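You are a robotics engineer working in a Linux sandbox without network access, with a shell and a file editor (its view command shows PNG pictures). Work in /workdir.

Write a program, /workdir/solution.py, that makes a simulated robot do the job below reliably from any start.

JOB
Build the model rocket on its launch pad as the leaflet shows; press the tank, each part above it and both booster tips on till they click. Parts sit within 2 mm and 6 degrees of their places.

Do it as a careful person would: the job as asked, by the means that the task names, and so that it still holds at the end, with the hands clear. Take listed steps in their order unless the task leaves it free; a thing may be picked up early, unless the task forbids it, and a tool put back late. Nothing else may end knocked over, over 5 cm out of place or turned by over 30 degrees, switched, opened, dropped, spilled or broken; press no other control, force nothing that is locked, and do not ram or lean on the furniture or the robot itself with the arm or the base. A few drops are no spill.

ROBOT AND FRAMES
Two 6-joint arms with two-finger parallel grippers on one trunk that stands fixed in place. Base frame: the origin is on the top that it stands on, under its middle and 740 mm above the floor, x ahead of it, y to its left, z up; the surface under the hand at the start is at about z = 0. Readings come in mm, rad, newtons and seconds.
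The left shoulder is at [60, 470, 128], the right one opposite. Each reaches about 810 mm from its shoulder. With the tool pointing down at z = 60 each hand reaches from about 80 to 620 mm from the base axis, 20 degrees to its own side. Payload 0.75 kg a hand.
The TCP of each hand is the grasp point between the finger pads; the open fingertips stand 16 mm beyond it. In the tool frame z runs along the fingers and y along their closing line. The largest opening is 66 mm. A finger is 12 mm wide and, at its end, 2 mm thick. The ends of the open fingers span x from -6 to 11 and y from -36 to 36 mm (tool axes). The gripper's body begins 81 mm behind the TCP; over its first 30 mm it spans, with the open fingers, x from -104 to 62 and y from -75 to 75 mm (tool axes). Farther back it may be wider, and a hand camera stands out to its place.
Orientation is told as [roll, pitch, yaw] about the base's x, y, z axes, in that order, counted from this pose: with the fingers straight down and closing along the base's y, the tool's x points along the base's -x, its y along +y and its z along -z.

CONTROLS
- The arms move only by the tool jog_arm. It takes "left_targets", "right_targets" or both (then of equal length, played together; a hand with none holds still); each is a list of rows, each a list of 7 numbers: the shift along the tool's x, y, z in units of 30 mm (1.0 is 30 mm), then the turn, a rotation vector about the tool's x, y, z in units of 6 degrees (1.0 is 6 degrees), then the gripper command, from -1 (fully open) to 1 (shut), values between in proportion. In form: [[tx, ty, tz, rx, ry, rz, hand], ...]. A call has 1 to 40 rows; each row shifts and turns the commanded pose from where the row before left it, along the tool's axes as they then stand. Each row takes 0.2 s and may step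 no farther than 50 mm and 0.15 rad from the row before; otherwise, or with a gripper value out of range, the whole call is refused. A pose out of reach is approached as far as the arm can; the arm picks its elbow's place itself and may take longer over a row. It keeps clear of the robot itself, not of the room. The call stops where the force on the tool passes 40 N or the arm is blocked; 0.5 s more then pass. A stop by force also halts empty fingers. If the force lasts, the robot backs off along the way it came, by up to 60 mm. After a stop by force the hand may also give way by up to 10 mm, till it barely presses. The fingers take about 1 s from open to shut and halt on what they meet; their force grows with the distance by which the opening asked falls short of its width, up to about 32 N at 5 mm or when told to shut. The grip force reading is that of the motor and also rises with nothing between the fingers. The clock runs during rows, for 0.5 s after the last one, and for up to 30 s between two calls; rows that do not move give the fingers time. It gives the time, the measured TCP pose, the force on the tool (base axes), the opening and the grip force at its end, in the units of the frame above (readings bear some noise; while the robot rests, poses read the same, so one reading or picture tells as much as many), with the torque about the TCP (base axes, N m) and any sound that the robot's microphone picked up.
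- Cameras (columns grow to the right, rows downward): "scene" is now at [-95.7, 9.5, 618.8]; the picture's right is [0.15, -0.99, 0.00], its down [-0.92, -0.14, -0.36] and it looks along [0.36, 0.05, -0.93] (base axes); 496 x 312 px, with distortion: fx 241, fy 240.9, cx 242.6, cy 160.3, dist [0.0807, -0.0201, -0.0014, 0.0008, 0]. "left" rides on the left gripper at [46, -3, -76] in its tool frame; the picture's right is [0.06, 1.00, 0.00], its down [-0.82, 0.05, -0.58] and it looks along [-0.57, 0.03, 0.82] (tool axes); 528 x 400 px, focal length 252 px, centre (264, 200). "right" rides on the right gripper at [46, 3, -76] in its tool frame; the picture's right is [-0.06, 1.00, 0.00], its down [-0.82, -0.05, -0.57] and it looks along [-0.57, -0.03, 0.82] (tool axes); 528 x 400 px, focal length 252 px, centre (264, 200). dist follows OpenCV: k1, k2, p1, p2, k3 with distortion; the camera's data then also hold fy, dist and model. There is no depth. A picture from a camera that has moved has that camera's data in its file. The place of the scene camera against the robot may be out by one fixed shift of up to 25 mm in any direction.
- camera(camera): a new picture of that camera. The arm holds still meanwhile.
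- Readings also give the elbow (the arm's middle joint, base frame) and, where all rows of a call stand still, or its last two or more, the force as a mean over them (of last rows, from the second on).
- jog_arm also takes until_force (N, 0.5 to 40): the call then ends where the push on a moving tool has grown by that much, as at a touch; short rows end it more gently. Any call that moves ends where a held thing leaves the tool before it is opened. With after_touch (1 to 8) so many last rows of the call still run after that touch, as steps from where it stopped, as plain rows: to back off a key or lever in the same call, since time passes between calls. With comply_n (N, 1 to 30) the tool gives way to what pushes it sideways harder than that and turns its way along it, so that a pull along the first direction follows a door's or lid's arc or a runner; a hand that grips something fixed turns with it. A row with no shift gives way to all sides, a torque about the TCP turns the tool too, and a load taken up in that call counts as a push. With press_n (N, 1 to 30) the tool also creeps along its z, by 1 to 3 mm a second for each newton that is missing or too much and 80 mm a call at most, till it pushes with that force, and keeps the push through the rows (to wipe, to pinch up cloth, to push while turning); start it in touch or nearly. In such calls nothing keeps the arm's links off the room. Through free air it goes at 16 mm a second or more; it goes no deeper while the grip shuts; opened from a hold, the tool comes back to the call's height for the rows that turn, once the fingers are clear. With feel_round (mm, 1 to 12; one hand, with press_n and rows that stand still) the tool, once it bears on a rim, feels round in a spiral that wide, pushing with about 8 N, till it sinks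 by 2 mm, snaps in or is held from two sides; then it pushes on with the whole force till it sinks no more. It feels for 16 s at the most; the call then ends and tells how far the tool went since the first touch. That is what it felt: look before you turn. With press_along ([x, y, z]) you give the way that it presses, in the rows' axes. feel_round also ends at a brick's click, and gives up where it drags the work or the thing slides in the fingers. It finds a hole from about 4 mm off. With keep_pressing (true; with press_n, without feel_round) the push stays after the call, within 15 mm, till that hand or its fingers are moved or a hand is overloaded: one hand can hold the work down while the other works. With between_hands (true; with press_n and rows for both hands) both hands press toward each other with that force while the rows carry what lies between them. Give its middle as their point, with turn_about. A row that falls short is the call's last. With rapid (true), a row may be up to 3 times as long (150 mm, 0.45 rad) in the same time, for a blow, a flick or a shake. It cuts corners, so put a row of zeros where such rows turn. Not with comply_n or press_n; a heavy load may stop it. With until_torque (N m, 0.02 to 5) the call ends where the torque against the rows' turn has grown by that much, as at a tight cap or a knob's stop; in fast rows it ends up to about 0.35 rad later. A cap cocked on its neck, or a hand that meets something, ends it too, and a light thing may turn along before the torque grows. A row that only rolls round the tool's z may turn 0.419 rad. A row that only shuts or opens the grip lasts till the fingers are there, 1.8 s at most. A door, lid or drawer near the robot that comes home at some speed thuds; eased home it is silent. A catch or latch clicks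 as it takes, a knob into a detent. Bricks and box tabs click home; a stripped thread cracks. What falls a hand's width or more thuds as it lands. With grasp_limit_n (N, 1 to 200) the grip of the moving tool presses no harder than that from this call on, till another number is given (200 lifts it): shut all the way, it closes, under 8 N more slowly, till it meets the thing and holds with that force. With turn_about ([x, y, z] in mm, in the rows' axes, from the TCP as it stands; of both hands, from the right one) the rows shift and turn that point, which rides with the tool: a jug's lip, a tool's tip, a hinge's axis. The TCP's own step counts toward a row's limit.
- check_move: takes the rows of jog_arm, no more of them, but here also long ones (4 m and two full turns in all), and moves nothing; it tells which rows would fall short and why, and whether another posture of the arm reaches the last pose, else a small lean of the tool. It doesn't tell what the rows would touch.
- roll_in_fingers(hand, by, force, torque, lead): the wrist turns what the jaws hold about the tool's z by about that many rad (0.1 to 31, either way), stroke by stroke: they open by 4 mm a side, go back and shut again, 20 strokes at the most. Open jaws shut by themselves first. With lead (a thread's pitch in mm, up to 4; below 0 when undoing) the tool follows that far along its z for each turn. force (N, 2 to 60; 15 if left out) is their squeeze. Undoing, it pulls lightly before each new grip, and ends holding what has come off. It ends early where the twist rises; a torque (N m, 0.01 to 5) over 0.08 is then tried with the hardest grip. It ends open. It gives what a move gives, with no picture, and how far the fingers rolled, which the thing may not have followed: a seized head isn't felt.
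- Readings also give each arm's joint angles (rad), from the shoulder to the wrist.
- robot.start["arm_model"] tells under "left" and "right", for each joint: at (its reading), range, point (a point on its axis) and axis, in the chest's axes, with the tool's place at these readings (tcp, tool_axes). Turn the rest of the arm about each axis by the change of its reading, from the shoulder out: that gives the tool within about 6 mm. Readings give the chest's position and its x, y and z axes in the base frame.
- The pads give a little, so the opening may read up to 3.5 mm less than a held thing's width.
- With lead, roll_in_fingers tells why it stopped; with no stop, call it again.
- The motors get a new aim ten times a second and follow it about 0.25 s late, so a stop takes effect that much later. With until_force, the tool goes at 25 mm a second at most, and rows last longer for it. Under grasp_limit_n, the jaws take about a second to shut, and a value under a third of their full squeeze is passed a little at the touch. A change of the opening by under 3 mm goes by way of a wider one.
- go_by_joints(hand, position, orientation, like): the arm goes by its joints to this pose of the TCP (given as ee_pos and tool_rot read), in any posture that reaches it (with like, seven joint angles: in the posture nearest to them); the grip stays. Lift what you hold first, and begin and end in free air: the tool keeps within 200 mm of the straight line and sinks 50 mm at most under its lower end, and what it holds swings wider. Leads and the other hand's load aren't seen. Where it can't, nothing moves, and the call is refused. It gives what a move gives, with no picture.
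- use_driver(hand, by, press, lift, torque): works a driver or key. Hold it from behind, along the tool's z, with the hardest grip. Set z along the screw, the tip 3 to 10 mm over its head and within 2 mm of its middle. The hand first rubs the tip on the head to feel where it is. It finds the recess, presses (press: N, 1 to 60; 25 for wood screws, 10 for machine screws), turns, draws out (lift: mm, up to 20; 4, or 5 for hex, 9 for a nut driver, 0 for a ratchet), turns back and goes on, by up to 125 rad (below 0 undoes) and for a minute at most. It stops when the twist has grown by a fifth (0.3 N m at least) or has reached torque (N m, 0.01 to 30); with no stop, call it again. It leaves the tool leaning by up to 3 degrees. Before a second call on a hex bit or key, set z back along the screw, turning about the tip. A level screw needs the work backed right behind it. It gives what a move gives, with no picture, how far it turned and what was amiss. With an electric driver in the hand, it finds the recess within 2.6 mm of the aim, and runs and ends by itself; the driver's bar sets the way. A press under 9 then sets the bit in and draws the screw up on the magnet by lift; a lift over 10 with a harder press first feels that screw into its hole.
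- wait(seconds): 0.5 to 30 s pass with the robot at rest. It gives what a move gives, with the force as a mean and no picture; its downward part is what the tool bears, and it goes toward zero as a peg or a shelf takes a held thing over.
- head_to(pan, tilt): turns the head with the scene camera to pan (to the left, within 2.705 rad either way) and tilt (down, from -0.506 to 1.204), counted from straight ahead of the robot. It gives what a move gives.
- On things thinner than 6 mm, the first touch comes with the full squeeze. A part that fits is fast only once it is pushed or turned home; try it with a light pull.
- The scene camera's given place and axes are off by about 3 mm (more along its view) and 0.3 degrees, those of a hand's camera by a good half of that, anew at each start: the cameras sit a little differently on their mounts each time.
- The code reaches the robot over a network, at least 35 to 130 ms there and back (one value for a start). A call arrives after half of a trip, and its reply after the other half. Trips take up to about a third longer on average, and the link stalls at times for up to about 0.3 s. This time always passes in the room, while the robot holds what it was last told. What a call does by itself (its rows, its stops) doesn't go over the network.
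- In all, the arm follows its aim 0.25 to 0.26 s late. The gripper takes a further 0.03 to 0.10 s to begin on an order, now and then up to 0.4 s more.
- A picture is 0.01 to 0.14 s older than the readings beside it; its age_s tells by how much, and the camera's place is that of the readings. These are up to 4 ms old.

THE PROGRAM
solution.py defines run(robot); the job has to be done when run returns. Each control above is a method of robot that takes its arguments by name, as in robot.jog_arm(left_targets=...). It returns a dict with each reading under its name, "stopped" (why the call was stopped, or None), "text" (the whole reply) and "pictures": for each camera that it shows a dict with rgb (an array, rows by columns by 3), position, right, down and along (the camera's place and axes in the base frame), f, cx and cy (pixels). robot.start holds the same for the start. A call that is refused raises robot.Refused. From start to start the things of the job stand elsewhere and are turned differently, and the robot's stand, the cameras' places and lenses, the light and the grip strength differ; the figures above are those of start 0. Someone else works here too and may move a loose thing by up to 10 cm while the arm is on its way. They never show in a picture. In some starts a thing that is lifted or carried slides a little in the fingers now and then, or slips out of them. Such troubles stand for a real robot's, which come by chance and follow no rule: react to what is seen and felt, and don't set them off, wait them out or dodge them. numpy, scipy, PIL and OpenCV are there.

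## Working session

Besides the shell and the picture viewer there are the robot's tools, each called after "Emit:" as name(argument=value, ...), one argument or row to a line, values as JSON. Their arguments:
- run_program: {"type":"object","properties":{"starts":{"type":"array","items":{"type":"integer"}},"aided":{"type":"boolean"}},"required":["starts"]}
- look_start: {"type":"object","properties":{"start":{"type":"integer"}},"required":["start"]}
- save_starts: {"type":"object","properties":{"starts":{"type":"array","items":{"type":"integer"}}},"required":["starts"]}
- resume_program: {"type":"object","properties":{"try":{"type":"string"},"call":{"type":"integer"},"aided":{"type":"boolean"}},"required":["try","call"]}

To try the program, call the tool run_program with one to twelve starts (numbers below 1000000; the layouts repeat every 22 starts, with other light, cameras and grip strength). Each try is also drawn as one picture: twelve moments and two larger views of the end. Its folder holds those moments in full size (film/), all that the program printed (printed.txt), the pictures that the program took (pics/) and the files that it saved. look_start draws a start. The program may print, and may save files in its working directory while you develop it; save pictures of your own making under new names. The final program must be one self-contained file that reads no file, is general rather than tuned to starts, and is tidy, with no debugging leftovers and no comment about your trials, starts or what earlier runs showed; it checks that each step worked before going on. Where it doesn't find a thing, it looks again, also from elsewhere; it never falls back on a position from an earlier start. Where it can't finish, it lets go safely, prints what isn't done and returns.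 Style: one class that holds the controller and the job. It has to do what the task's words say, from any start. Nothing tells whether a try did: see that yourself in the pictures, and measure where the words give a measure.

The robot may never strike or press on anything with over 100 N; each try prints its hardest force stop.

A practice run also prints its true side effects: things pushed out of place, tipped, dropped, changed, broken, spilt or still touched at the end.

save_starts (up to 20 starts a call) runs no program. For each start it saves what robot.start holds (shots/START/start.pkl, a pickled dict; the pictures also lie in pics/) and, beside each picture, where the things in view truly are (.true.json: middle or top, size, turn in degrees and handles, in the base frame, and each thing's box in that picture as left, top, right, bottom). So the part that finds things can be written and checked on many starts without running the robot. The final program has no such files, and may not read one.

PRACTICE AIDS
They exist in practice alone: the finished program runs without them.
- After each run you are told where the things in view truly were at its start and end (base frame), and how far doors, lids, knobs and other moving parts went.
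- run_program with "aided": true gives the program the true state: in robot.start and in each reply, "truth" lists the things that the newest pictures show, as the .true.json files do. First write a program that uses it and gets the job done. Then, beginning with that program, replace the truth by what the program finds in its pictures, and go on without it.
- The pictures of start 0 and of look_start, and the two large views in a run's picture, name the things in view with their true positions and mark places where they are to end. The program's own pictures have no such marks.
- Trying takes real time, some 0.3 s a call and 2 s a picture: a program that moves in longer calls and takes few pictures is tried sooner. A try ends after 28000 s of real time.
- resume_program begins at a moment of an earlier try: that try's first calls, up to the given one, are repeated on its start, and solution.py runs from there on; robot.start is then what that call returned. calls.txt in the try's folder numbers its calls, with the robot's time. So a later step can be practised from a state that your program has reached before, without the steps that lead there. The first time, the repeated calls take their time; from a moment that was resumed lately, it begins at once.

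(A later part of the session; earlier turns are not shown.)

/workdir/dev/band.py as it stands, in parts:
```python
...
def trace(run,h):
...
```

```bash
cd /workdir; cat src/a_geometry.py src/e_kinematics.py; grep -n "#" src/b_shapes.py src/c_vision.py src/d_colour.py | cut -c1-170
```

```text
"""Builds the model rocket on its launch pad with two arms and their cameras.

Colour templates find the parts roughly, and edge fits of their models locate them exactly. One
Kalman filter holds the places of all things together with the errors of both arms, so every
picture also calibrates the arm that took it. Lengths are in mm and angles in rad.
"""
from itertools import product
from types import SimpleNamespace as Record

import cv2
import numpy as np
from scipy.optimize import linear_sum_assignment
from scipy.spatial import ConvexHull
from scipy.spatial.transform import Rotation

# ---------------------------------------------------------------------------------- geometry

DEG = np.pi / 180
UP = np.array([0.0, 0.0, 1.0])
TOOL_DOWN = np.diag([-1.0, 1.0, -1.0])


def rot(vector):
    return cv2.Rodrigues(np.asarray(vector, float))[0]


def rotvec(matrix):
    return Rotation.from_matrix(matrix).as_rotvec()


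def pose(rotation=np.eye(3), position=(0, 0, 0)):
    result = np.eye(4)
    result[:3, :3], result[:3, 3] = rotation, position
    return result


def shift(vector):
    return pose(position=vector)


def upright(x=0.0, y=0.0, z=0.0, yaw=0.0):
    return pose(rot(UP * yaw), (x, y, z))


def inverse(frame):
    return pose(frame[:3, :3].T, -frame[:3, :3].T @ frame[:3, 3])


def apply(frame, points):
    return np.asarray(points, float) @ frame[:3, :3].T + frame[:3, 3]


def nudge(frame, twist):
    """Shifts a frame by twist[:3] and turns it by twist[3:] about its own origin."""
    return pose(rot(twist[3:]) @ frame[:3, :3], frame[:3, 3] + twist[:3])


def twist_between(start, end):
    return np.r_[end[:3, 3] - start[:3, 3], rotvec(end[:3, :3] @ start[:3, :3].T)]


def yaw_between(start, end):
    turn = end[:3, :3] @ start[:3, :3].T
    return np.arctan2(turn[1, 0], turn[0, 0])


def carried_to(offset):
    """Matrix that tells a small twist about a point that lies `offset` farther on."""
    result = np.eye(6)
    result[:3, 3:] = np.cross(np.eye(3), offset).T
    return result


def variances(*spreads):
    return np.diag(np.square(spreads))


def length(vector):
    return float(np.linalg.norm(vector))


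# -------------------------------------------------------------------------------- kinematics

JOINTS = [0, 1, 3, 4, 5, 6]              # the robot lists seven joints, of which these move
UPPER_ARM_ELEVATION = 1.3748             # with the shoulder joint at zero
JOINT_AXES = np.eye(3)[[2, 1, 1, 0, 1, 0]]
TOOL_AHEAD = rot((0, -np.pi / 2, 0)) @ TOOL_DOWN
SAFE_WRIST_BEND = 0.35
FULL_OPENING = 66.0
JOINT_STIFFNESS = np.array([150, 260, 230, 60, 60, 30])      # N m per rad
LARGEST_BIAS = np.array([0.015, 0.013, 0.018, 0.015, 0.02, 0.025])


def read_frame(readings, hand):
    turn = Rotation.from_euler("xyz", readings[f"{hand}_tool_rot"]).as_matrix()
    return pose(turn @ TOOL_DOWN, readings[f"{hand}_ee_pos"])


def jog_rows(frames, opening):
    """The rows of jog_arm that lead from each of these tool frames to the next."""
    steps = [inverse(start) @ end for start, end in zip(frames, frames[1:])]
    grip = 1 - 2 * opening / FULL_OPENING
    return [np.r_[step[:3, 3] / 30, rotvec(step[:3, :3]) / (6 * DEG), grip].tolist() for step in steps]


def forward(arm, joints):
    """The tool frame, the places of the joints, and the Jacobian about the TCP."""
    upper, fore, hand = arm.lengths
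    angles = joints - np.array([0, UPPER_ARM_ELEVATION, np.pi / 2 - UPPER_ARM_ELEVATION, 0, 0, 0])
    turn, place, axes, places = np.eye(3), arm.shoulder, [], []
    for axis, angle, link in zip(JOINT_AXES, angles, (0, upper, fore, 0, 0, hand)):
        axes.append(turn @ axis)
        places.append(place)
        turn = turn @ rot(axis * angle)
        place = place + link * turn[:, 0]
    axes, places = np.array(axes), np.array(places)
    return pose(turn @ TOOL_AHEAD, place), places, np.c_[np.cross(axes, place - places), axes].T


def backward(arm, tool):
    """Joints for a tool frame, and how much reach is left; beyond reach the wrist is drawn in."""
    upper, fore, hand = arm.lengths
    x, y, z = tool[:3, 3] - hand * tool[:3, 2] - arm.shoulder
    farthest = np.sqrt(max((upper + fore - 4) ** 2 - z * z, 1e4))
    radial = min(np.hypot(x, y), farthest)
    span = np.hypot(radial, z)
    lift = np.arctan2(z, radial) + np.arccos(min((upper ** 2 + span ** 2 - fore ** 2) / (2 * upper * span), 1))
    slope = np.arctan2(z - upper * np.sin(lift), radial - upper * np.cos(lift))
    waist = np.arctan2(y, x)
    wrist = rot((0, slope, 0)) @ rot((0, 0, -waist)) @ tool[:3, :3] @ TOOL_AHEAD.T
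    joints = np.array([waist, UPPER_ARM_ELEVATION - lift, np.pi / 2 - slope - UPPER_ARM_ELEVATION + lift,
                       np.arctan2(wrist[1, 0], -wrist[2, 0]), np.arccos(np.clip(wrist[0, 0], -1, 1)),
                       np.arctan2(wrist[0, 1], wrist[0, 2])])
    return joints, farthest - np.hypot(x, y)


def gravity_levers(arm, joints):
    """Per joint, the lever (m) on which the hand's weight turns it forward."""
    tool, _, jacobian = forward(arm, joints)
    return -(jacobian[2] + np.cross(jacobian[3:].T, -110 * tool[:3, 2])[:, 2]) / 1000


def true_tool(arm, joints):
    """Where the tool truly is at these joint readings, and its Jacobian for the arm's errors."""
    levers = gravity_levers(arm, joints)
    offsets, flex, mount = arm.errors.reshape(3, 6)
    tool, _, jacobian = forward(arm, joints + offsets + flex * levers)
    mounting = np.kron(np.eye(2), tool[:3, :3])
    return tool @ pose(rot(mount[3:]), mount[:3]), np.hstack([jacobian, jacobian * levers, mounting])


def joints_for(arm, tool):
    """The joint readings at which the tool truly is at this frame, and the reach that is left."""
    offsets, flex, mount = arm.errors.reshape(3, 6)
    joints, spare = backward(arm, tool @ inverse(pose(rot(mount[3:]), mount[:3])))
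    return joints - offsets - flex * gravity_levers(arm, joints - offsets), spare


def motor_aim(arm, joints, direction):
    """The aim that brings the soft joints here against weight and friction, moving that way,
    and presses the held part straight down with the arm's push."""
    levers = gravity_levers(arm, joints)
    sag = levers * (0, 0.044, 0.030, 0.05, 0.12, 0)
    friction = np.array([0.005, 0.027 * abs(levers[1]), 0.006, 0.002, 0.003, 0.005])
    aim = joints - sag + friction * direction + arm.bias
    if arm.push:
        tool, _, jacobian = forward(arm, joints)
        sinking = -(jacobian.T @ carried_to(tool[:3, :3] @ arm.grip[:3, 3]).T)[:, 2] / 1000
        aim += arm.push * sinking / JOINT_STIFFNESS
    return aim


src/b_shapes.py:1:# ------------------------------------------------------------------------------------ shapes
src/b_shapes.py:2:# A shape has edge samples (points, tangents), samples of round walls whose outline depends on
src/b_shapes.py:3:# the view, solids that hide edges (cones, hulls), and coloured convex patches.
src/b_shapes.py:6:RING = 40.6                              # from the tank's axis to that of a booster
src/c_vision.py:1:# ------------------------------------------------------------------------------------ vision
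```

Emit:
run_program(
  starts=[123,124,125,126,127,128,129,132,133,134,135,136],
)

```text
start 123: the program ran to its end; ended at 675 s after 570 calls; force stops 0; side effects: none; picture: runs/033_start123/film.png
truly, at the start (base frame, mm): launch pad middle [234.0, 47.0, 18.0], turned -36.0 degrees; tail section middle [-2.0, -147.0, 36.0], turned 16.0 degrees; fin middle [69.0, 279.0, 32.0], turned -32.0 degrees; fin middle [45.0, 240.0, 32.0], turned -32.0 degrees; fin middle [21.0, 201.0, 32.0], turned -32.0 degrees; fin middle [-3.0, 162.0, 32.0], turned -32.0 degrees; booster middle [168.0, 245.0, 48.0], turned -162.0 degrees; booster middle [264.0, 230.0, 48.0], turned -149.0 degrees; fuel tank middle [178.0, -229.0, 34.0], turned 125.0 degrees; booster tip middle [236.0, -135.0, 15.0], turned 6.0 degrees; booster tip middle [315.0, 219.0, 15.0], turned 175.0 degrees; stage adapter middle [292.0, -270.0, 16.0], turned -44.0 degrees; upper stage middle [124.0, -131.0, 25.0], turned 12.0 degrees; nose cone middle [83.0, -206.0, 24.0], turned 133.0 degrees; leaflet middle [485.0, 25.0, 133.0], turned -90.0 degrees; booster stand middle [244.0, 345.0, 18.0], turned -90.0 degrees
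truly, at the end (base frame, mm): launch pad middle [233.0, 47.0, 18.0], turned -36.0 degrees; tail section middle [233.0, 46.0, 52.0], turned -36.0 degrees; fin middle [226.0, 88.0, 49.0], turned 99.0 degrees; fin middle [191.0, 40.0, 49.0], turned -171.0 degrees; fin middle [240.0, 5.0, 49.0], turned -81.0 degrees; booster middle [200.0, 70.0, 78.0], turned 54.0 degrees; booster middle [266.0, 23.0, 78.0], turned 39.0 degrees; fuel tank middle [233.0, 46.0, 110.0], turned 144.0 degrees; booster tip middle [266.0, 23.0, 133.0], turned 77.0 degrees; booster tip middle [200.0, 70.0, 133.0], turned 176.0 degrees; stage adapter middle [233.0, 46.0, 150.0], turned 14.0 degrees; upper stage middle [233.0, 46.0, 181.0], turned 7.0 degrees; nose cone middle [233.0, 46.0, 220.0], turned 113.0 degrees; booster stand middle [244.0, 345.0, 18.0], turned -90.0 degrees; fin rack middle [37.0, 231.0, 8.0], turned -122.0 degrees
Setback: the adapter is not where it was.
The rocket is built.

start 124: the program ran to its end; ended at 678 s after 583 calls; force stops 0; side effects: none; picture: runs/033_start124/film.png
truly, at the start (base frame, mm): launch pad middle [223.0, -5.0, 18.0], turned 37.0 degrees; tail section middle [57.0, -130.0, 36.0], turned -163.0 degrees; fin middle [114.0, 337.0, 32.0], turned 0.0 degrees; fin middle [114.0, 291.0, 32.0], turned 0.0 degrees; fin middle [114.0, 245.0, 32.0], turned 0.0 degrees; fin middle [115.0, 199.0, 32.0], turned 0.0 degrees; booster middle [372.0, 410.0, 48.0], turned 146.0 degrees; booster middle [300.0, 454.0, 48.0], turned -74.0 degrees; fuel tank middle [168.0, -182.0, 34.0], turned -15.0 degrees; booster tip middle [70.0, 63.0, 15.0], turned -68.0 degrees; booster tip middle [-21.0, 229.0, 15.0], turned 17.0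 degrees; stage adapter middle [230.0, -290.0, 16.0], turned 118.0 degrees; upper stage middle [428.0, -223.0, 25.0], turned 170.0 degrees; nose cone middle [319.0, -247.0, 24.0], turned 129.0 degrees; leaflet middle [465.0, 132.0, 133.0], turned -82.0 degrees; booster stand middle [244.0, 345.0, 18.0], turned -90.0 degrees
truly, at the end (base frame, mm): launch pad middle [222.0, -4.0, 18.0], turned 37.0 degrees; tail section middle [222.0, -4.0, 52.0], turned -143.0 degrees; fin middle [229.0, 38.0, 49.0], turned 80.0 degrees; fin middle [216.0, -45.0, 49.0], turned -99.0 degrees; fin middle [264.0, -10.0, 49.0], turned -8.0 degrees; fin middle [180.0, 3.0, 49.0], turned 170.0 degrees; booster middle [254.0, 20.0, 78.0], turned -144.0 degrees; booster middle [190.0, -28.0, 78.0], turned 145.0 degrees; fuel tank middle [222.0, -4.0, 110.0], turned 37.0 degrees; booster tip middle [190.0, -28.0, 133.0], turned -103.0 degrees; booster tip middle [254.0, 20.0, 133.0], turned 163.0 degrees; stage adapter middle [222.0, -4.0, 150.0], turned 156.0 degrees; upper stage middle [222.0, -4.0, 181.0], turned -151.0 degrees; nose cone middle [222.0, -4.0, 220.0], turned 165.0 degrees; booster stand middle [244.0, 345.0, 18.0], turned -90.0 degrees; fin rack middle [113.0, 271.0, 8.0], turned -90.0 degrees
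The rocket is built.

start 125: the program ran to its end; ended at 684 s after 561 calls; force stops 0; side effects: none; picture: runs/033_start125/film.png
truly, at the start (base frame, mm): launch pad middle [170.0, 74.0, 18.0], turned -92.0 degrees; tail section middle [1.0, -225.0, 36.0], turned 51.0 degrees; fin middle [13.0, 254.0, 32.0], turned 11.0 degrees; fin middle [22.0, 208.0, 32.0], turned 11.0 degrees; fin middle [31.0, 163.0, 32.0], turned 11.0 degrees; fin middle [40.0, 118.0, 32.0], turned 11.0 degrees; booster middle [327.0, 441.0, 48.0], turned -163.0 degrees; booster middle [230.0, 227.0, 48.0], turned 68.0 degrees; fuel tank middle [228.0, -219.0, 34.0], turned -110.0 degrees; booster tip middle [342.0, -36.0, 15.0], turned 71.0 degrees; booster tip middle [334.0, 176.0, 15.0], turned 116.0 degrees; stage adapter middle [323.0, 67.0, 16.0], turned -12.0 degrees; upper stage middle [113.0, -155.0, 25.0], turned 129.0 degrees; nose cone middle [88.0, -54.0, 24.0], turned 47.0 degrees; leaflet middle [500.0, 92.0, 133.0], turned -92.0 degrees; booster stand middle [244.0, 345.0, 18.0], turned -90.0 degrees
truly, at the end (base frame, mm): launch pad middle [170.0, 74.0, 18.0], turned -92.0 degrees; tail section middle [170.0, 74.0, 52.0], turned 88.0 degrees; fin middle [141.0, 105.0, 49.0], turned 133.0 degrees; fin middle [200.0, 102.0, 49.0], turned 43.0 degrees; fin middle [138.0, 45.0, 49.0], turned -137.0 degrees; booster middle [171.0, 114.0, 78.0], turned 95.0 degrees; booster middle [169.0, 33.0, 78.0], turned 34.0 degrees; fuel tank middle [170.0, 74.0, 110.0], turned -92.0 degrees; booster tip middle [171.0, 114.0, 133.0], turned 52.0 degrees; booster tip middle [169.0, 33.0, 133.0], turned 84.0 degrees; stage adapter middle [170.0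, 74.0, 150.0], turned -11.0 degrees; upper stage middle [170.0, 74.0, 181.0], turned 130.0 degrees; nose cone middle [170.0, 74.0, 220.0], turned 12.0 degrees; booster stand middle [244.0, 345.0, 18.0], turned -90.0 degrees; fin rack middle [24.0, 198.0, 8.0], turned -78.0 degrees
The rocket is built.

start 126: the program ran to its end; ended at 710 s after 627 calls; force stops 0; side effects: none; picture: runs/033_start126/film.png
truly, at the start (base frame, mm): launch pad middle [174.0, -15.0, 18.0], turned -87.0 degrees; tail section middle [209.0, -300.0, 36.0], turned 12.0 degrees; fin middle [100.0, 249.0, 32.0], turned -12.0 degrees; fin middle [90.0, 204.0, 32.0], turned -12.0 degrees; fin middle [81.0, 159.0, 32.0], turned -12.0 degrees; fin middle [72.0, 114.0, 32.0], turned -12.0 degrees; booster middle [185.0, 324.0, 48.0], turned -176.0 degrees; booster middle [114.0, 356.0, 48.0], turned 37.0 degrees; fuel tank middle [228.0, -399.0, 34.0], turned -14.0 degrees; booster tip middle [86.0, -224.0, 15.0], turned 26.0 degrees; booster tip middle [404.0, 259.0, 15.0], turned 120.0 degrees; stage adapter middle [1.0, -96.0, 16.0], turned -81.0 degrees; upper stage middle [357.0, -318.0, 25.0], turned -121.0 degrees; nose cone middle [217.0, -200.0, 24.0], turned 17.0 degrees; leaflet middle [449.0, -17.0, 133.0], turned -74.0 degrees; booster stand middle [244.0, 245.0, 18.0], turned -90.0 degrees
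truly, at the end (base frame, mm): launch pad middle [174.0, -16.0, 18.0], turned -88.0 degrees; tail section middle [174.0, -16.0, 52.0], turned 92.0 degrees; fin middle [146.0, -47.0, 49.0], turned -133.0 degrees; fin middle [144.0, 13.0, 49.0], turned 137.0 degrees; fin middle [203.0, 15.0, 49.0], turned 47.0 degrees; booster middle [176.0, -56.0, 78.0], turned 143.0 degrees; booster middle [172.0, 25.0, 78.0], turned 173.0 degrees; fuel tank middle [174.0, -16.0, 110.0], turned -88.0 degrees; booster tip middle [176.0, -56.0, 133.0], turned 44.0 degrees; booster tip middle [172.0, 25.0, 133.0], turned -12.0 degrees; stage adapter middle [174.0, -16.0, 150.0], turned -56.0 degrees; upper stage middle [174.0, -16.0, 181.0], turned -79.0 degrees; nose cone middle [174.0, -16.0, 220.0], turned 35.0 degrees; booster stand middle [244.0, 245.0, 18.0], turned -90.0 degrees; fin rack middle [85.0, 187.0, 8.0], turned -101.0 degrees
Setback: the fin stands otherwise than was planned for.
Setback: the fin does not sit right.
The rocket is built.

start 127: the program ran to its end; ended at 684 s after 559 calls; force stops 0; side effects: none; picture: runs/033_start127/film.png
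truly, at the start (base frame, mm): launch pad middle [126.0, -172.0, 18.0], turned 138.0 degrees; tail section middle [218.0, -321.0, 36.0], turned 81.0 degrees; fin middle [101.0, 123.0, 32.0], turned 15.0 degrees; fin middle [113.0, 78.0, 32.0], turned 15.0 degrees; fin middle [125.0, 34.0, 32.0], turned 15.0 degrees; fin middle [136.0, -11.0, 32.0], turned 15.0 degrees; booster middle [328.0, 66.0, 48.0], turned 29.0 degrees; booster middle [236.0, 32.0, 48.0], turned 13.0 degrees; fuel tank middle [224.0, -444.0, 34.0], turned 43.0 degrees; booster tip middle [297.0, -234.0, 15.0], turned 19.0 degrees; booster tip middle [397.0, 159.0, 15.0], turned -80.0 degrees; stage adapter middle [335.0, -369.0, 16.0], turned -43.0 degrees; upper stage middle [94.0, -338.0, 25.0], turned 66.0 degrees; nose cone middle [331.0, -153.0, 24.0], turned 90.0 degrees; leaflet middle [495.0, -152.0, 133.0], turned -87.0 degrees; booster stand middle [244.0, 145.0, 18.0], turned -90.0 degrees
truly, at the end (base frame, mm): launch pad middle [126.0, -173.0, 18.0], turned 138.0 degrees; tail section middle [126.0, -173.0, 52.0], turned 138.0 degrees; fin middle [123.0, -131.0, 49.0], turned 93.0 degrees; fin middle [84.0, -175.0, 49.0], turned -177.0 degrees; fin middle [168.0, -171.0, 49.0], turned 3.0 degrees; fin middle [128.0, -215.0, 49.0], turned -87.0 degrees; booster middle [96.0, -146.0, 78.0], turned -64.0 degrees; fuel tank middle [126.0, -173.0, 110.0], turned 138.0 degrees; booster tip middle [156.0, -200.0, 134.0], turned 107.0 degrees; booster tip middle [96.0, -146.0, 133.0], turned -79.0 degrees; stage adapter middle [126.0, -173.0, 150.0], turned 54.0 degrees; upper stage middle [126.0, -173.0, 181.0], turned 69.0 degrees; nose cone middle [126.0, -173.0, 220.0],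 turned 166.0 degrees; leaflet middle [495.0, -152.0, 133.0], turned -87.0 degrees; booster stand middle [244.0, 145.0, 18.0], turned -90.0 degrees
The rocket is built.

start 128: the program ran to its end; ended at 679 s after 561 calls; force stops 0; side effects: none; picture: runs/033_start128/film.png
truly, at the start (base frame, mm): launch pad middle [146.0, 1.0, 18.0], turned -89.0 degrees; tail section middle [213.0, -214.0, 36.0], turned -138.0 degrees; fin middle [85.0, 268.0, 32.0], turned 13.0 degrees; fin middle [95.0, 224.0, 32.0], turned 13.0 degrees; fin middle [106.0, 179.0, 32.0], turned 13.0 degrees; fin middle [116.0, 134.0, 32.0], turned 13.0 degrees; booster middle [317.0, 172.0, 48.0], turned 89.0 degrees; booster middle [185.0, 215.0, 48.0], turned 90.0 degrees; fuel tank middle [301.0, 64.0, 34.0], turned 61.0 degrees; booster tip middle [293.0, -153.0, 15.0], turned -118.0 degrees; booster tip middle [348.0, 237.0, 15.0], turned -83.0 degrees; stage adapter middle [47.0, -242.0, 16.0], turned 166.0 degrees; upper stage middle [166.0, -352.0, 25.0], turned 68.0 degrees; nose cone middle [302.0, -264.0, 24.0], turned -113.0 degrees; leaflet middle [500.0, 61.0, 133.0], turned -90.0 degrees; booster stand middle [244.0, 245.0, 18.0], turned -90.0 degrees
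truly, at the end (base frame, mm): launch pad middle [146.0, 2.0, 18.0], turned -89.0 degrees; tail section middle [146.0, 2.0, 52.0], turned -90.0 degrees; fin middle [116.0, 31.0, 49.0], turned 135.0 degrees; fin middle [175.0, 32.0, 49.0], turned 45.0 degrees; fin middle [116.0, -28.0, 49.0], turned -135.0 degrees; fin middle [176.0, -28.0, 49.0], turned -45.0 degrees; booster middle [146.0, -39.0, 78.0], turned 41.0 degrees; booster middle [146.0, 42.0, 78.0], turned 60.0 degrees; fuel tank middle [146.0, 2.0, 110.0], turned 90.0 degrees; booster tip middle [146.0, -39.0, 133.0], turned -89.0 degrees; booster tip middle [146.0, 42.0, 133.0], turned -128.0 degrees; stage adapter middle [146.0, 2.0, 150.0], turned 122.0 degrees; upper stage middle [146.0, 2.0, 181.0], turned -156.0 degrees; nose cone middle [146.0, 2.0, 220.0], turned -83.0 degrees; booster stand middle [244.0, 245.0, 18.0], turned -90.0 degrees; fin rack middle [97.0, 211.0, 8.0], turned -76.0 degrees
The rocket is built.

start 129: the program ran to its end; ended at 715 s after 579 calls; force stops 0; side effects: none; picture: runs/033_start129/film.png
truly, at the start (base frame, mm): launch pad middle [173.0, -17.0, 18.0], turned -81.0 degrees; tail section middle [306.0, -287.0, 36.0], turned -164.0 degrees; fin middle [56.0, 249.0, 32.0], turned -2.0 degrees; fin middle [54.0, 203.0, 32.0], turned -2.0 degrees; fin middle [52.0, 157.0, 32.0], turned -2.0 degrees; fin middle [50.0, 111.0, 32.0], turned -2.0 degrees; booster middle [120.0, 315.0, 48.0], turned 115.0 degrees; booster middle [345.0, 313.0, 48.0], turned -130.0 degrees; fuel tank middle [21.0, -298.0, 34.0], turned -148.0 degrees; booster tip middle [212.0, -235.0, 15.0], turned 143.0 degrees; booster tip middle [305.0,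 132.0, 15.0], turned 81.0 degrees; stage adapter middle [314.0, -19.0, 16.0], turned 56.0 degrees; upper stage middle [270.0, -136.0, 25.0], turned -91.0 degrees; nose cone middle [257.0, -416.0, 24.0], turned -134.0 degrees; leaflet middle [485.0, 10.0, 133.0], turned -94.0 degrees; booster stand middle [244.0, 245.0, 18.0], turned -90.0 degrees
truly, at the end (base frame, mm): launch pad middle [173.0, -18.0, 18.0], turned -82.0 degrees; tail section middle [173.0, -18.0, 52.0], turned -81.0 degrees; fin middle [139.0, 7.0, 49.0], turned 144.0 degrees; fin middle [148.0, -52.0, 49.0], turned -126.0 degrees; fin middle [206.0, -43.0, 49.0], turned -36.0 degrees; fin middle [198.0, 16.0, 49.0], turned 54.0 degrees; booster middle [179.0, -58.0, 78.0], turned 99.0 degrees; booster middle [167.0, 22.0, 78.0], turned 158.0 degrees; fuel tank middle [173.0, -18.0, 110.0], turned 99.0 degrees; booster tip middle [179.0, -58.0, 133.0], turned 173.0 degrees; booster tip middle [167.0, 22.0, 133.0], turned 45.0 degrees; stage adapter middle [173.0, -18.0, 150.0], turned 37.0 degrees; upper stage middle [173.0, -18.0, 181.0], turned -80.0 degrees; nose cone middle [173.0, -18.0, 220.0], turned -95.0 degrees; booster stand middle [244.0, 245.0, 18.0], turned -90.0 degrees; fin rack middle [52.0, 191.0, 8.0], turned -92.0 degrees
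The rocket is built.

start 132: the program ran to its end; ended at 669 s after 574 calls; force stops 0; side effects: none; picture: runs/033_start132/film.png
truly, at the start (base frame, mm): launch pad middle [139.0, -16.0, 18.0], turned -91.0 degrees; tail section middle [155.0, -255.0, 36.0], turned -50.0 degrees; fin middle [77.0, 248.0, 32.0], turned -1.0 degrees; fin middle [76.0, 202.0, 32.0], turned -1.0 degrees; fin middle [76.0, 156.0, 32.0], turned -1.0 degrees; fin middle [75.0, 110.0, 32.0], turned -1.0 degrees; booster middle [252.0, 135.0, 48.0], turned 26.0 degrees; booster middle [-43.0, 296.0, 48.0], turned -6.0 degrees; fuel tank middle [27.0, -206.0, 34.0], turned -91.0 degrees; booster tip middle [317.0, 248.0, 15.0], turned -132.0 degrees; booster tip middle [318.0, 155.0, 15.0], turned -142.0 degrees; stage adapter middle [305.0, -47.0, 16.0], turned -56.0 degrees; upper stage middle [243.0, -130.0, 25.0], turned 90.0 degrees; nose cone middle [167.0, -378.0, 24.0], turned 14.0 degrees; leaflet middle [489.0, 84.0, 133.0], turned -91.0 degrees; booster stand middle [244.0, 245.0, 18.0], turned -90.0 degrees
truly, at the end (base frame, mm): launch pad middle [138.0, -17.0, 18.0], turned -91.0 degrees; tail section middle [138.0, -17.0, 52.0], turned -91.0 degrees; fin middle [168.0, -47.0, 49.0], turned -46.0 degrees; fin middle [109.0, 13.0, 49.0], turned 134.0 degrees; fin middle [108.0, -46.0, 49.0], turned -136.0 degrees; fin middle [169.0, 12.0, 49.0], turned 44.0 degrees; booster middle [138.0, -57.0, 78.0], turned -8.0 degrees; booster middle [139.0, 24.0, 78.0], turned 5.0 degrees; fuel tank middle [138.0, -17.0, 110.0], turned 89.0 degrees; booster tip middle [139.0, 23.0, 133.0], turned -178.0 degrees; booster tip middle [138.0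, -57.0, 133.0], turned 172.0 degrees; stage adapter middle [138.0, -17.0, 150.0], turned -104.0 degrees; upper stage middle [138.0, -17.0, 181.0], turned 121.0 degrees; nose cone middle [138.0, -17.0, 220.0], turned 149.0 degrees; booster stand middle [244.0, 245.0, 18.0], turned -90.0 degrees; fin rack middle [75.0, 188.0, 8.0], turned -91.0 degrees
The rocket is built.

start 133: the program ran to its end; ended at 665 s after 559 calls; force stops 0; side effects: none; picture: runs/033_start133/film.png
truly, at the start (base frame, mm): launch pad middle [156.0, 17.0, 18.0], turned -93.0 degrees; tail section middle [15.0, -143.0, 36.0], turned 9.0 degrees; fin middle [140.0, 329.0, 32.0], turned 2.0 degrees; fin middle [141.0, 283.0, 32.0], turned 2.0 degrees; fin middle [143.0, 237.0, 32.0], turned 2.0 degrees; fin middle [144.0, 191.0, 32.0], turned 2.0 degrees; booster middle [305.0, -47.0, 48.0], turned 129.0 degrees; booster middle [319.0, 42.0, 48.0], turned -60.0 degrees; fuel tank middle [155.0, -143.0, 34.0], turned 51.0 degrees; booster tip middle [248.0, 129.0, 15.0], turned -23.0 degrees; booster tip middle [8.0, 199.0, 15.0], turned 144.0 degrees; stage adapter middle [22.0, -290.0, 16.0], turned 90.0 degrees; upper stage middle [270.0, -221.0, 25.0], turned 9.0 degrees; nose cone middle [144.0, -311.0, 24.0], turned -69.0 degrees; leaflet middle [487.0, 3.0, 133.0], turned -84.0 degrees; booster stand middle [244.0, 295.0, 18.0], turned -90.0 degrees
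truly, at the end (base frame, mm): launch pad middle [156.0, 17.0, 18.0], turned -93.0 degrees; tail section middle [156.0, 17.0, 52.0], turned 88.0 degrees; fin middle [184.0, -14.0, 49.0], turned -47.0 degrees; fin middle [127.0, 48.0, 49.0], turned 133.0 degrees; fin middle [125.0, -12.0, 49.0], turned -137.0 degrees; booster middle [154.0, -24.0, 78.0], turned 164.0 degrees; booster middle [158.0, 57.0, 78.0], turned -103.0 degrees; fuel tank middle [156.0, 17.0, 110.0], turned 88.0 degrees; booster tip middle [154.0, -24.0, 133.0], turned -48.0 degrees; booster tip middle [158.0, 57.0, 133.0], turned 158.0 degrees; stage adapter middle [156.0, 17.0, 150.0], turned 42.0 degrees; upper stage middle [156.0, 17.0, 181.0], turned 50.0 degrees; nose cone middle [156.0, 17.0, 220.0], turned 88.0 degrees; booster stand middle [244.0, 295.0, 18.0], turned -90.0 degrees; fin rack middle [140.0, 268.0, 8.0], turned -89.0 degrees
The rocket is built.

start 134: the program ran to its end; ended at 664 s after 576 calls; force stops 0; side effects: none; picture: runs/033_start134/film.png
truly, at the start (base frame, mm): launch pad middle [174.0, -52.0, 18.0], turned -96.0 degrees; tail section middle [313.0, -161.0, 36.0], turned -151.0 degrees; fin middle [103.0, 220.0, 32.0], turned 1.0 degrees; fin middle [104.0, 174.0, 32.0], turned 1.0 degrees; fin middle [105.0, 128.0, 32.0], turned 1.0 degrees; fin middle [106.0, 82.0, 32.0], turned 1.0 degrees; booster middle [3.0, 189.0, 48.0], turned 84.0 degrees; booster middle [288.0, 99.0, 48.0], turned 73.0 degrees; fuel tank middle [161.0, -220.0, 34.0], turned -65.0 degrees; booster tip middle [177.0, 199.0, 15.0], turned 76.0 degrees; booster tip middle [158.0, 362.0, 15.0], turned -159.0 degrees; stage adapter middle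 [307.0, -244.0, 16.0], turned -173.0 degrees; upper stage middle [313.0, -57.0, 25.0], turned 0.0 degrees; nose cone middle [271.0, -381.0, 24.0], turned 174.0 degrees; leaflet middle [469.0, 26.0, 133.0], turned -92.0 degrees; booster stand middle [244.0, 245.0, 18.0], turned -90.0 degrees
truly, at the end (base frame, mm): launch pad middle [172.0, -51.0, 18.0], turned -96.0 degrees; tail section middle [172.0, -51.0, 52.0], turned -96.0 degrees; fin middle [139.0, -78.0, 49.0], turned -141.0 degrees; fin middle [146.0, -18.0, 49.0], turned 129.0 degrees; booster middle [177.0, -11.0, 78.0], turned -113.0 degrees; booster middle [168.0, -91.0, 78.0], turned 88.0 degrees; fuel tank middle [172.0, -51.0, 110.0], turned -96.0 degrees; booster tip middle [168.0, -91.0, 133.0], turned 49.0 degrees; booster tip middle [176.0, -12.0, 134.0], turned -42.0 degrees; stage adapter middle [172.0, -51.0, 150.0], turned -90.0 degrees; upper stage middle [173.0, -52.0, 181.0], turned 8.0 degrees; nose cone middle [173.0, -52.0, 220.0], turned -89.0 degrees; booster stand middle [244.0, 245.0, 18.0], turned -90.0 degrees; fin rack middle [103.0, 154.0, 8.0], turned -88.0 degrees
Setback: the tail is not where it was.
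The rocket is built.

start 135: the program ran to its end; ended at 673 s after 568 calls; force stops 0; side effects: none; picture: runs/033_start135/film.png
truly, at the start (base frame, mm): launch pad middle [136.0, 3.0, 18.0], turned -90.0 degrees; tail section middle [31.0, -194.0, 36.0], turned -108.0 degrees; fin middle [161.0, 312.0, 32.0], turned -2.0 degrees; fin middle [159.0, 266.0, 32.0], turned -2.0 degrees; fin middle [158.0, 220.0, 32.0], turned -2.0 degrees; fin middle [156.0, 174.0, 32.0], turned -2.0 degrees; booster middle [59.0, 159.0, 48.0], turned 90.0 degrees; booster middle [255.0, -21.0, 48.0], turned -71.0 degrees; fuel tank middle [198.0, -342.0, 34.0], turned 118.0 degrees; booster tip middle [315.0, 212.0, 15.0], turned 104.0 degrees; booster tip middle [316.0, 44.0, 15.0], turned -7.0 degrees; stage adapter middle [244.0, -188.0, 16.0], turned 143.0 degrees; upper stage middle [297.0, -337.0, 25.0], turned -32.0 degrees; nose cone middle [7.0, -264.0, 24.0], turned 92.0 degrees; booster stand middle [244.0, 245.0, 18.0], turned -90.0 degrees; leaflet middle [506.0, -12.0, 133.0], turned -91.0 degrees
truly, at the end (base frame, mm): launch pad middle [136.0, 2.0, 18.0], turned -90.0 degrees; tail section middle [136.0, 2.0, 52.0], turned -90.0 degrees; fin middle [106.0, 32.0, 49.0], turned 135.0 degrees; fin middle [106.0, -28.0, 49.0], turned -135.0 degrees; booster middle [135.0, 42.0, 78.0], turned 88.0 degrees; booster middle [136.0, -38.0, 78.0], turned -46.0 degrees; fuel tank middle [136.0, 2.0, 110.0], turned 90.0 degrees; booster tip middle [136.0, -38.0, 133.0], turned 74.0 degrees; booster tip middle [135.0, 42.0, 133.0], turned -42.0 degrees; stage adapter middle [136.0, 2.0, 150.0], turned -127.0 degrees; upper stage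 middle [136.0, 2.0, 181.0], turned 14.0 degrees; nose cone middle [136.0, 2.0, 220.0], turned 89.0 degrees; booster stand middle [244.0, 245.0, 18.0], turned -90.0 degrees; fin rack middle [158.0, 252.0, 8.0], turned -92.0 degrees
Setback: the tank is not where it was.
The rocket is built.

start 136: the program ran to its end; ended at 740 s after 590 calls; force stops 0; side effects: none; picture: runs/033_start136/film.png
truly, at the start (base frame, mm): launch pad middle [149.0, 23.0, 18.0], turned -94.0 degrees; tail section middle [-41.0, -156.0, 36.0], turned -94.0 degrees; fin middle [41.0, 311.0, 32.0], turned 6.0 degrees; fin middle [46.0, 265.0, 32.0], turned 6.0 degrees; fin middle [51.0, 220.0, 32.0], turned 6.0 degrees; fin middle [56.0, 174.0, 32.0], turned 6.0 degrees; booster middle [244.0, 161.0, 48.0], turned 45.0 degrees; booster middle [300.0, 17.0, 48.0], turned 102.0 degrees; fuel tank middle [-11.0, -332.0, 34.0], turned 147.0 degrees; booster tip middle [302.0, -38.0, 15.0], turned 139.0 degrees; booster tip middle [304.0, 257.0, 15.0], turned -170.0 degrees; stage adapter middle [141.0, -120.0, 16.0], turned -106.0 degrees; upper stage middle [392.0, -252.0, 25.0], turned -53.0 degrees; nose cone middle [106.0, -202.0, 24.0], turned -129.0 degrees; leaflet middle [447.0, 65.0, 133.0], turned -91.0 degrees; booster stand middle [194.0, 295.0, 18.0], turned -90.0 degrees
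truly, at the end (base frame, mm): launch pad middle [149.0, 23.0, 18.0], turned -94.0 degrees; tail section middle [149.0, 23.0, 52.0], turned -94.0 degrees; fin middle [181.0, 51.0, 49.0], turned 41.0 degrees; fin middle [118.0, -5.0, 49.0], turned -139.0 degrees; fin middle [122.0, 54.0, 49.0], turned 131.0 degrees; booster middle [152.0, 63.0, 78.0], turned 14.0 degrees; booster middle [148.0, -18.0, 78.0], turned 120.0 degrees; fuel tank middle [149.0, 23.0, 110.0], turned -93.0 degrees; booster tip middle [148.0, -18.0, 133.0], turned 168.0 degrees; booster tip middle [152.0, 63.0, 133.0], turned 159.0 degrees; stage adapter middle [149.0, 23.0, 150.0], turned -31.0 degrees; upper stage middle [149.0, 23.0, 181.0], turned 7.0 degrees; nose cone middle [149.0, 23.0, 220.0], turned -115.0 degrees; booster stand middle [194.0, 295.0, 18.0], turned -90.0 degrees; fin rack middle [47.0, 254.0, 8.0], turned -84.0 degrees
Setback: the fin stands otherwise than was planned for.
Setback: the fin needs another grip to reach its seat.
The rocket is built.
```

```bash
cd /workdir; cat > dev/sum.sh <<'EOF'
for r in /workdir/runs/$1*; do echo ${r##*/} snaps $(grep -c "heard: snap" $r/trace.txt) pops $(grep -c "heard: pop" $r/trace.txt) thud $(grep -c thud $r/trace.txt) enters $(grep -c " enter" $r/trace.txt) cling $(grep -c "clings.*True" $r/trace.txt) $(grep -E "(click|slide) .*False" $r/trace.txt | sed 's/^\[\([0-9]*\) t[0-9]*\] */\1 /' | tr '\n' ';'); done
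EOF
bash dev/sum.sh 032; bash dev/sum.sh 033; grep -B32 -A14 "does not sit right" runs/033_start126/trace.txt | cut -c1-170
```

```text
032_start111 snaps 6 pops 0 thud 0 enters 13 cling 0
032_start112 snaps 6 pops 0 thud 0 enters 13 cling 0
032_start113 snaps 6 pops 0 thud 0 enters 13 cling 0
032_start114 snaps 6 pops 0 thud 0 enters 13 cling 0
032_start115 snaps 6 pops 0 thud 0 enters 14 cling 0 177 slide fin False 48.8;
032_start116 snaps 6 pops 0 thud 0 enters 13 cling 0
032_start117 snaps 6 pops 0 thud 0 enters 13 cling 0
032_start118 snaps 6 pops 0 thud 0 enters 13 cling 0
032_start119 snaps 6 pops 0 thud 0 enters 13 cling 0
032_start120 snaps 6 pops 0 thud 0 enters 15 cling 0 331 slide booster False 20.3;351 slide booster False 20.5;
032_start121 snaps 6 pops 0 thud 0 enters 13 cling 0
032_start122 snaps 6 pops 0 thud 0 enters 13 cling 0
033_start123 snaps 6 pops 0 thud 0 enters 13 cling 0
033_start124 snaps 6 pops 0 thud 0 enters 14 cling 0 349 slide booster False 64.8;
033_start125 snaps 6 pops 0 thud 0 enters 13 cling 0
033_start126 snaps 6 pops 0 thud 0 enters 14 cling 0
033_start127 snaps 6 pops 0 thud 0 enters 13 cling 0
033_start128 snaps 6 pops 0 thud 0 enters 13 cling 0
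033_start129 snaps 6 pops 0 thud 0 enters 15 cling 0 293 slide booster False 30.1;309 slide booster False 32.4;
033_start132 snaps 6 pops 0 thud 0 enters 13 cling 0
033_start133 snaps 6 pops 0 thud 0 enters 13 cling 0
033_start134 snaps 6 pops 0 thud 0 enters 13 cling 0
033_start135 snaps 6 pops 0 thud 0 enters 13 cling 0
033_start136 snaps 6 pops 0 thud 0 enters 13 cling 0
[177 t225]   ins fin 0 [-0.6  0.3  0.5] [ 0.1 -0.   0.4] [-0.4, 4.4, -3.9]
[177 t225]  slide fin True 0.5
[182 t230]   locate l pad True [174.4 -18.7  44.4] tilt 0 az -0 yaw -87 moved 0.1 inn [-0.  -0.1 -0.4  0.   0.2 -0.2] 0.82/245/1.00 best 0.82 0.1s
[182 t230]   locate l fin True [145.9 -49.5  49. ] tilt 1 az -0 yaw -132 moved 0.8 inn [-0.5  0.8 -0.3  0.7 -0.3  0.2] 0.90/66/1.00 best 0.90 0.0s
[182 t230]  inspect fin [-0.4  0.7 -0.2  0.5 -0.3  0.2]
[182 t230] ==== step 4 fin cpu 13
[187 t237] plan fin right cost 4.2 at [ 50. 120.   5.] lean -20  0.0s
[190 t243]   locate r rack True [ 86.3 183.2   2.3] tilt 0 az -0 yaw -11 moved 0.3 inn [ 0.4  1.6 -1.7 -1.   0.3  0.3] 0.73/285/0.98 best 0.73 0.1s
[190 t243]   locate r fin True [ 74.2 115.8  31.6] tilt 0 az -0 yaw -11 moved 0.3 inn [ 0.5  0.5  0.2 -0.1 -0.3  0.1] 0.71/126/1.00 best 0.71 0.0s
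[196 t249]   locate r fin True [ 74.1 117.8  31.8] tilt 0 az -0 yaw -11 moved 1.9 inn [-4.6  2.3  2.5 -0.2  0.1  0.7] 0.74/106/1.00 best 0.74 0.1s
[197 t251]   settle 2.5 1 [ 0.6  0.2 -1.6] bias [-0. -4.  5.  3. -3. -0.]
[199 t253]   settle 1.5 2 [-1.1 -0.6 -2.2] bias [-1. -4.  5. -1. -0.  5.]
[200 t253]   locate r fin True [ 74.2 118.2  31.9] tilt 0 az -0 yaw -11 moved 0.4 inn [-0.2 -0.2  0.9 -0.4 -0.5  0.3] 0.85/107/1.00 best 0.85 0.1s
[202 t255]   settle 1.2 2 [ 0.7  0.7 -0.4] bias [-1. -3.  3.  3. -1.  0.]
[208 t262]   grip fin True w 3.7 hold [ 0.4  0.2 -0.6] axis [19.1 -0.2] chg [ 1.1  0.3 -0.1] [-0.4  0.3  0. ] 0.78/65/1.00 0.83/63/1.00
[208 t262]   locate r pad True [176.7 -17.1  44.4] tilt 0 az -0 yaw -87 moved 2.3 inn [ 2.6  0.6  0.5 -0.7 -0.4 -0.5] 0.78/391/0.97 best 0.78 0.1s
[210 t264]   settle 1.5 1 [0.3 0.7 0.3] bias [-0. -1.  2.  1. -0.  1.]
[211 t264]   grip fin True w 3.7 hold [ 0.2  0.1 -1.3] axis [20.   0.1] chg [-0.9 -0.2 -0.5] [ 0.1 -1.   0.4] 0.79/66/1.00 0.81/66/1.00
[211 t264]   locate r pad True [176.6 -16.9  44.4] tilt 0 az -0 yaw -87 moved 0.2 inn [-0.   0.2  0.1 -0.4 -0.2 -0.2] 0.77/376/0.97 best 0.77 0.1s
[211 t264]  enter fin [0. 0. 0.]
[213 t267]   settle 0.8 2 [ 0.1 -0.4 -0.6] bias [ 0. -0.  1.  1.  1.  3.]
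[214 t268]   ins fin 0 [-0.2 -1.1 54.4] [-0.2  0.1  0.1] [-2.2, -2.7, 2.1]
[215 t268]   ins fin 0 [ 0.4 -0.8 52.2] [-0.4  0.2 -0.2] [-3.5, -5.6, -0.3]
[216 t270]   ins fin 0 [-0.2  1.  51.6] [ 0.1 -0.1  0. ] [4.8, 8.3, 0.0]
[217 t270]   ins fin 0 [-0.7  0.5 51.8] [ 0.1 -0.   0.1] [6.6, 10.3, -1.6]
[218 t271]   ins fin 0 [-0.4  0.5 49.4] [ 0.4 -0.2  0.1] [0.4, 1.7, 2.0]
[219 t272]   ins fin 0 [ 0.5  0.3 44. ] [ 0.4 -0.3 -0.2] [-0.5, 1.1, 4.1]
[222 t276]   ins fin 0 [-1.1 -1.3  1. ] [-0.1 -0.3 -0.2] [-3.2, -3.9, -3.2]
[222 t276]  slide fin True 1.0
[227 t281]   locate r pad True [176.7 -17.1  44.4] tilt 0 az -0 yaw -88 moved 0.2 inn [ 0.2 -0.3  0.5 -0.2 -0.1 -1.4] 0.76/413/0.89 best 0.76 0.1s
[227 t281]   locate r fin True [207.3 -45.5  53.2] tilt 1 az -0 yaw -44 moved 3.9 inn [ 0.5  1.   4.3  1.2 -0.6 -1. ] 0.86/84/1.00 best 0.86 0.0s
[227 t281]  inspect fin [ 0.4  0.8  3.8  0.9 -0.5 -0.7]
[227 t281] Setback: the fin does not sit right.
[230 t286] plan fin right cost 3.5 at [190. -28.  26.] lean 0  0.1s
[233 t291]   locate r fin True [207.2 -45.2  53.1] tilt 1 az -0 yaw -44 moved 0.4 inn [-1.2  2.9  0.1  0.3 -0.2 -0.2] 0.85/73/1.00 best 0.85 0.1s
[237 t295]   locate r fin True [206.9 -44.9  54.1] tilt 1 az -0 yaw -44 moved 1.4 inn [-1.4  0.3  2.2  0.   0.7 -0. ] 0.87/83/1.00 best 0.87 0.1s
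[238 t296]   settle 2.5 1 [ 0.9 -0.4  0.9] bias [ 2.  2. -2. -1.  2.  3.]
[239 t297]   settle 1.5 1 [0.6 1.  0.6] bias [ 2.  2.  0. -1.  2.  2.]
[240 t297]   locate r fin True [206.7 -44.8  54.2] tilt 1 az -0 yaw -44 moved 0.5 inn [-1.4  0.7 -0.  -0.1  0.6  0.2] 0.83/76/1.00 best 0.83 0.1s
[248 t303]   grip fin True w 3.9 hold [-0.5  0.4  2.2] axis [1.1 0. ] chg [-1.6  0.5  2.9] [-0.3 -1.3 -0.2] 0.82/65/1.00 0.83/66/1.00
[248 t303]   locate r pad True [176.5 -16.8  44.5] tilt 0 az -0 yaw -88 moved 0.3 inn [ 1.6 -1.6  0.1 -0.1  0.1 -0.2] 0.71/237/0.99 best 0.71 0.1s
[250 t306]   settle 1.5 1 [-1.2  0.1  0.8] bias [-0.  0.  1. -1. -2. -0.]
[251 t306]   grip fin True w 3.9 hold [-0.3  0.5  2.8] axis [ 0.2 -0.6] chg [0.6 0.6 0.3] [-0.6  0.9  0.6] 0.81/61/1.00 0.81/62/1.00
[251 t306]   locate r pad True [176.5 -16.8  44.5] tilt 0 az -0 yaw -88 moved 0.0 inn [ 0.  -0.3  0.4 -0.   0.2 -0. ] 0.72/279/1.00 best 0.72 0.1s
[251 t306]  enter fin [0. 0. 0.]
[252 t307]   settle 0.8 1 [-0.3 -0.5 -0.7] bias [ 0. -1.  1. -2. -4. -0.]
[253 t308]   ins fin 0 [ 0.1  0.6 55.4] [0.3 0.  0.4] [0.7, 3.4, 3.7]
```

```bash
cd /workdir; awk -F'[][ ]+' '$2>=305 && $2<=375' runs/032_start120/trace.txt | grep -v settle | cut -c1-150 | awk '!/ins booster 0 .* (7[0-9]|6[5-9])\.[0-9 ]\]/' ; echo; awk -F'[][ ]+' '$2>=275 && $2<=330' runs/033_start129/trace.txt | grep -v settle | cut -c1-150 | awk '!/ins booster 0 .* (7[0-9]|6[5-9])\.[0-9 ]\]/'
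```

```text
[305 t385]   locate l booster True [328.  218.2  47.1] tilt 0 az -0 yaw -2 moved 2.5 inn [-1.9  1.4 -1.4  0.6 -0.3 -2.6] 0.87/163/0.55 best 0.87 0.1s
[309 t390]   locate l booster True [329.3 218.5  47.9] tilt 0 az -0 yaw -10 moved 1.6 inn [ 1.3  0.9  1.2 -0.   0.  -2.9] 0.83/127/0.85 best 0.83 0.1s
[312 t393]   locate l booster True [330.6 218.3  48. ] tilt 0 az -0 yaw -11 moved 1.3 inn [ 0.8  1.   0.2  0.1  0.1 -0.5] 0.84/141/0.77 best 0.84 0.1s
[318 t400]   grip booster True w 25.6 hold [0.7 0.3 0.3] axis [-0.2  1.1] chg [ 0.4 -1.1  0.1] [ 0.9  0.2 -0. ] 0.85/121/0.69 0.85/122/0.69
[318 t400]   locate l pad True [141.5 -19.2  71.5] tilt 0 az 0 yaw -86 moved 11.0 inn [ 0.   0.   0.7  0.  -0.2  0. ] 0.80/516/0.98 best 0.80 0.2s
[321 t404]   grip booster True w 25.6 hold [0.7 0.3 0.3] axis [-0.2  1.1] chg [-0.1  0.   0.1] [ 0.  -0.1 -0. ] 0.84/118/0.69 0.84/119/0.69
[321 t404]   locate l pad True [141.5 -19.6  71.5] tilt 0 az 0 yaw -86 moved 0.4 inn [-0.3 -0.4 -0.4 -0.1  0.1 -0.1] 0.81/408/0.78 best 0.81 0.2s
[321 t404]  enter booster [0. 0. 0.]
[328 t412]   ins booster 0 [ 0.9 -2.  60. ] [-0.4 -0.2  0.1] [1.5, -13.3, 3.3]
[331 t416]   ins booster 0 [ 1.2 -3.6 20.3] [-2.1 -0.7  0.3] [0.8, -4.1, 3.2]
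[331 t416]  slide booster False 20.3
[336 t420]   grip booster True w 25.6 hold [0.7 0.3 0.3] axis [-1.9  1.2] chg [ 2.4 -0.  -0.1] [ 0.   1.7 -0.1] 0.80/114/0.73 0.80/115/0.69
[336 t420]   locate l pad True [141.5 -19.5  71.5] tilt 0 az 0 yaw -87 moved 0.0 inn [ 0.1 -0.1 -0.1 -0.1 -0.1 -1.3] 0.82/398/0.77 best 0.82 0.2s
[336 t420]  enter booster [0. 0. 0.]
[348 t432]   ins booster 0 [-1.7 -2.3 58.5] [-0.4 -0.  -0.2] [1.7, -9.6, 1.3]
[351 t437]   ins booster 0 [-1.4 -3.1 20.5] [-1.8 -0.3 -0.2] [0.6, -1.4, -0.6]
[351 t437]  slide booster False 20.5
[356 t441]   grip booster True w 25.7 hold [0.7 0.3 0.3] axis [-3.5  0.8] chg [ 2.2  0.6 -0.1] [-0.4  1.6  0. ] 0.78/108/0.70 0.77/110/0.69
[356 t441]   locate l pad True [141.7 -19.4  71.5] tilt 0 az 0 yaw -86 moved 0.2 inn [ 0.3  0.1 -0.1 -0.  -0.   1.1] 0.83/400/0.75 best 0.83 0.2s
[356 t441]  enter booster [1.8 0.  0. ]
[364 t450]   ins booster 0 [ 1.7  0.8 64.9] [ 0.2  0.2 -0. ] [0.3, -2.2, 3.3]
[365 t451]   ins booster 0 [ 1.6 -0.4 59.5] [0.1 0.2 0. ] [-0.4, -1.5, 3.6]
[368 t455]   ins booster 0 [ 1.1 -1.1 11.6] [-0.5  0.   0.1] [0.5, 0.0, -0.2]
[368 t455]  slide booster True 11.6
[373 t460]   locate l pad True [141.3 -20.2  71.5] tilt 0 az 0 yaw -88 moved 0.8 inn [-0.5 -0.5 -0.1  0.2 -0.  -1.5] 0.83/633/0.93 best 0.83 0.3s
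[373 t460]   locate l booster True [139.9  20.3  77.6] tilt 0 az -0 yaw 32 moved 0.3 inn [ 0.4 -0.  -0.1  0.2  0.1 -0. ] 0.78/89/0.77 best 0.78 0.1s
[373 t460]  inspect booster [ 0.3 -0.  -0.1  0.2  0.1  0. ]
[373 t460] ==== step 8 tip cpu 29

[279 t364]   grip booster True w 25.7 hold [-0.   1.1  1.2] axis [-19.6   0.1] chg [-0.1  0.3  0.2] [ 0.1 -0.1 -0.3] 0.82/125/0.77 0.82/125/0.77
[279 t364]   locate l pad True [179.6 -17.   71.7] tilt 0 az -0 yaw -80 moved 0.8 inn [-1.1  0.4  0.2  0.4 -0.4 -0. ] 0.81/496/0.98 best 0.81 0.1s
[282 t368]   grip booster True w 25.7 hold [0.1 1.2 1. ] axis [-19.5   0.1] chg [ 0.   0.1 -0.2] [-0.  -0.1  0. ] 0.81/123/0.81 0.81/123/0.81
[282 t368]   locate l pad True [180.2 -17.   71.7] tilt 0 az -0 yaw -80 moved 0.6 inn [ 1.4 -1.   1.1  0.1 -0.3 -0.1] 0.79/361/0.93 best 0.79 0.1s
[282 t368]  enter booster [0. 0. 0.]
[289 t376]   ins booster 0 [-0.3  1.  64.1] [ 0.4  0.1 -0.2] [-3.1, 6.0, -2.4]
[290 t377]   ins booster 0 [ 0.6 -1.6 61.3] [-0.3 -0.  -0. ] [0.0, -1.0, 4.2]
[293 t381]   ins booster 0 [  0.6 -11.9  30.1] [-3.8 -0.3  0.5] [1.7, -2.0, 3.3]
[293 t381]  slide booster False 30.1
[297 t385]   grip booster True w 25.3 hold [ 0.5  1.3 -4.3] axis [-27.5   1.8] chg [ 11.5  -2.3 -10.4] [ 0.7  8.9 -2.6] 0.43/68/0.98 0.80/128/0.96 0.8
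[297 t385]   locate l pad True [179.8 -16.1  71.7] tilt 0 az -0 yaw -81 moved 0.9 inn [-0.1  1.5 -0.9  0.2 -0.2 -0.8] 0.79/306/0.92 best 0.79 0.1s
[297 t385]  enter booster [0. 0. 0.]
[305 t394]   ins booster 0 [-0.8  0.7 64.1] [0.3 0.1 0. ] [-2.7, 6.3, -1.9]
[306 t395]   ins booster 0 [-0.6  0.7 58.8] [0.4 0.2 0. ] [-0.6, 0.6, 3.5]
[309 t400]   ins booster 0 [  2.1 -11.1  32.4] [-3.5 -0.1  1. ] [0.0, -0.3, 2.4]
[309 t400]  slide booster False 32.4
[313 t403]   grip booster True w 25.8 hold [ 0.2  1.3 -4.5] axis [-34.6   2.8] chg [ 9.5 -1.3 -6.5] [ 0.4  8.5 -1.2] 0.58/101/0.95 0.79/122/0.94 0.83/
[313 t403]   locate l pad True [180.1 -15.6  71.7] tilt 0 az -0 yaw -81 moved 0.6 inn [ 1.1  1.   0.4  0.3 -0.4 -0.3] 0.81/216/0.87 best 0.81 0.1s
[313 t403]  enter booster [1.8 0.  0. ]
[322 t413]   ins booster 6 [-1.   4.8 65.9] [ 1.1  0.2 -0.6] [-0.9, 0.4, -0.1]
[323 t414]   ins booster 0 [-0.7  5.  63.4] [ 1.1  0.3 -0.4] [0.0, -1.3, 4.3]
[326 t419]   ins booster 0 [-2.7  5.5  7.6] [ 1.1  1.  -0.3] [-1.9, 1.1, -3.2]
[326 t419]  slide booster True 7.6
```

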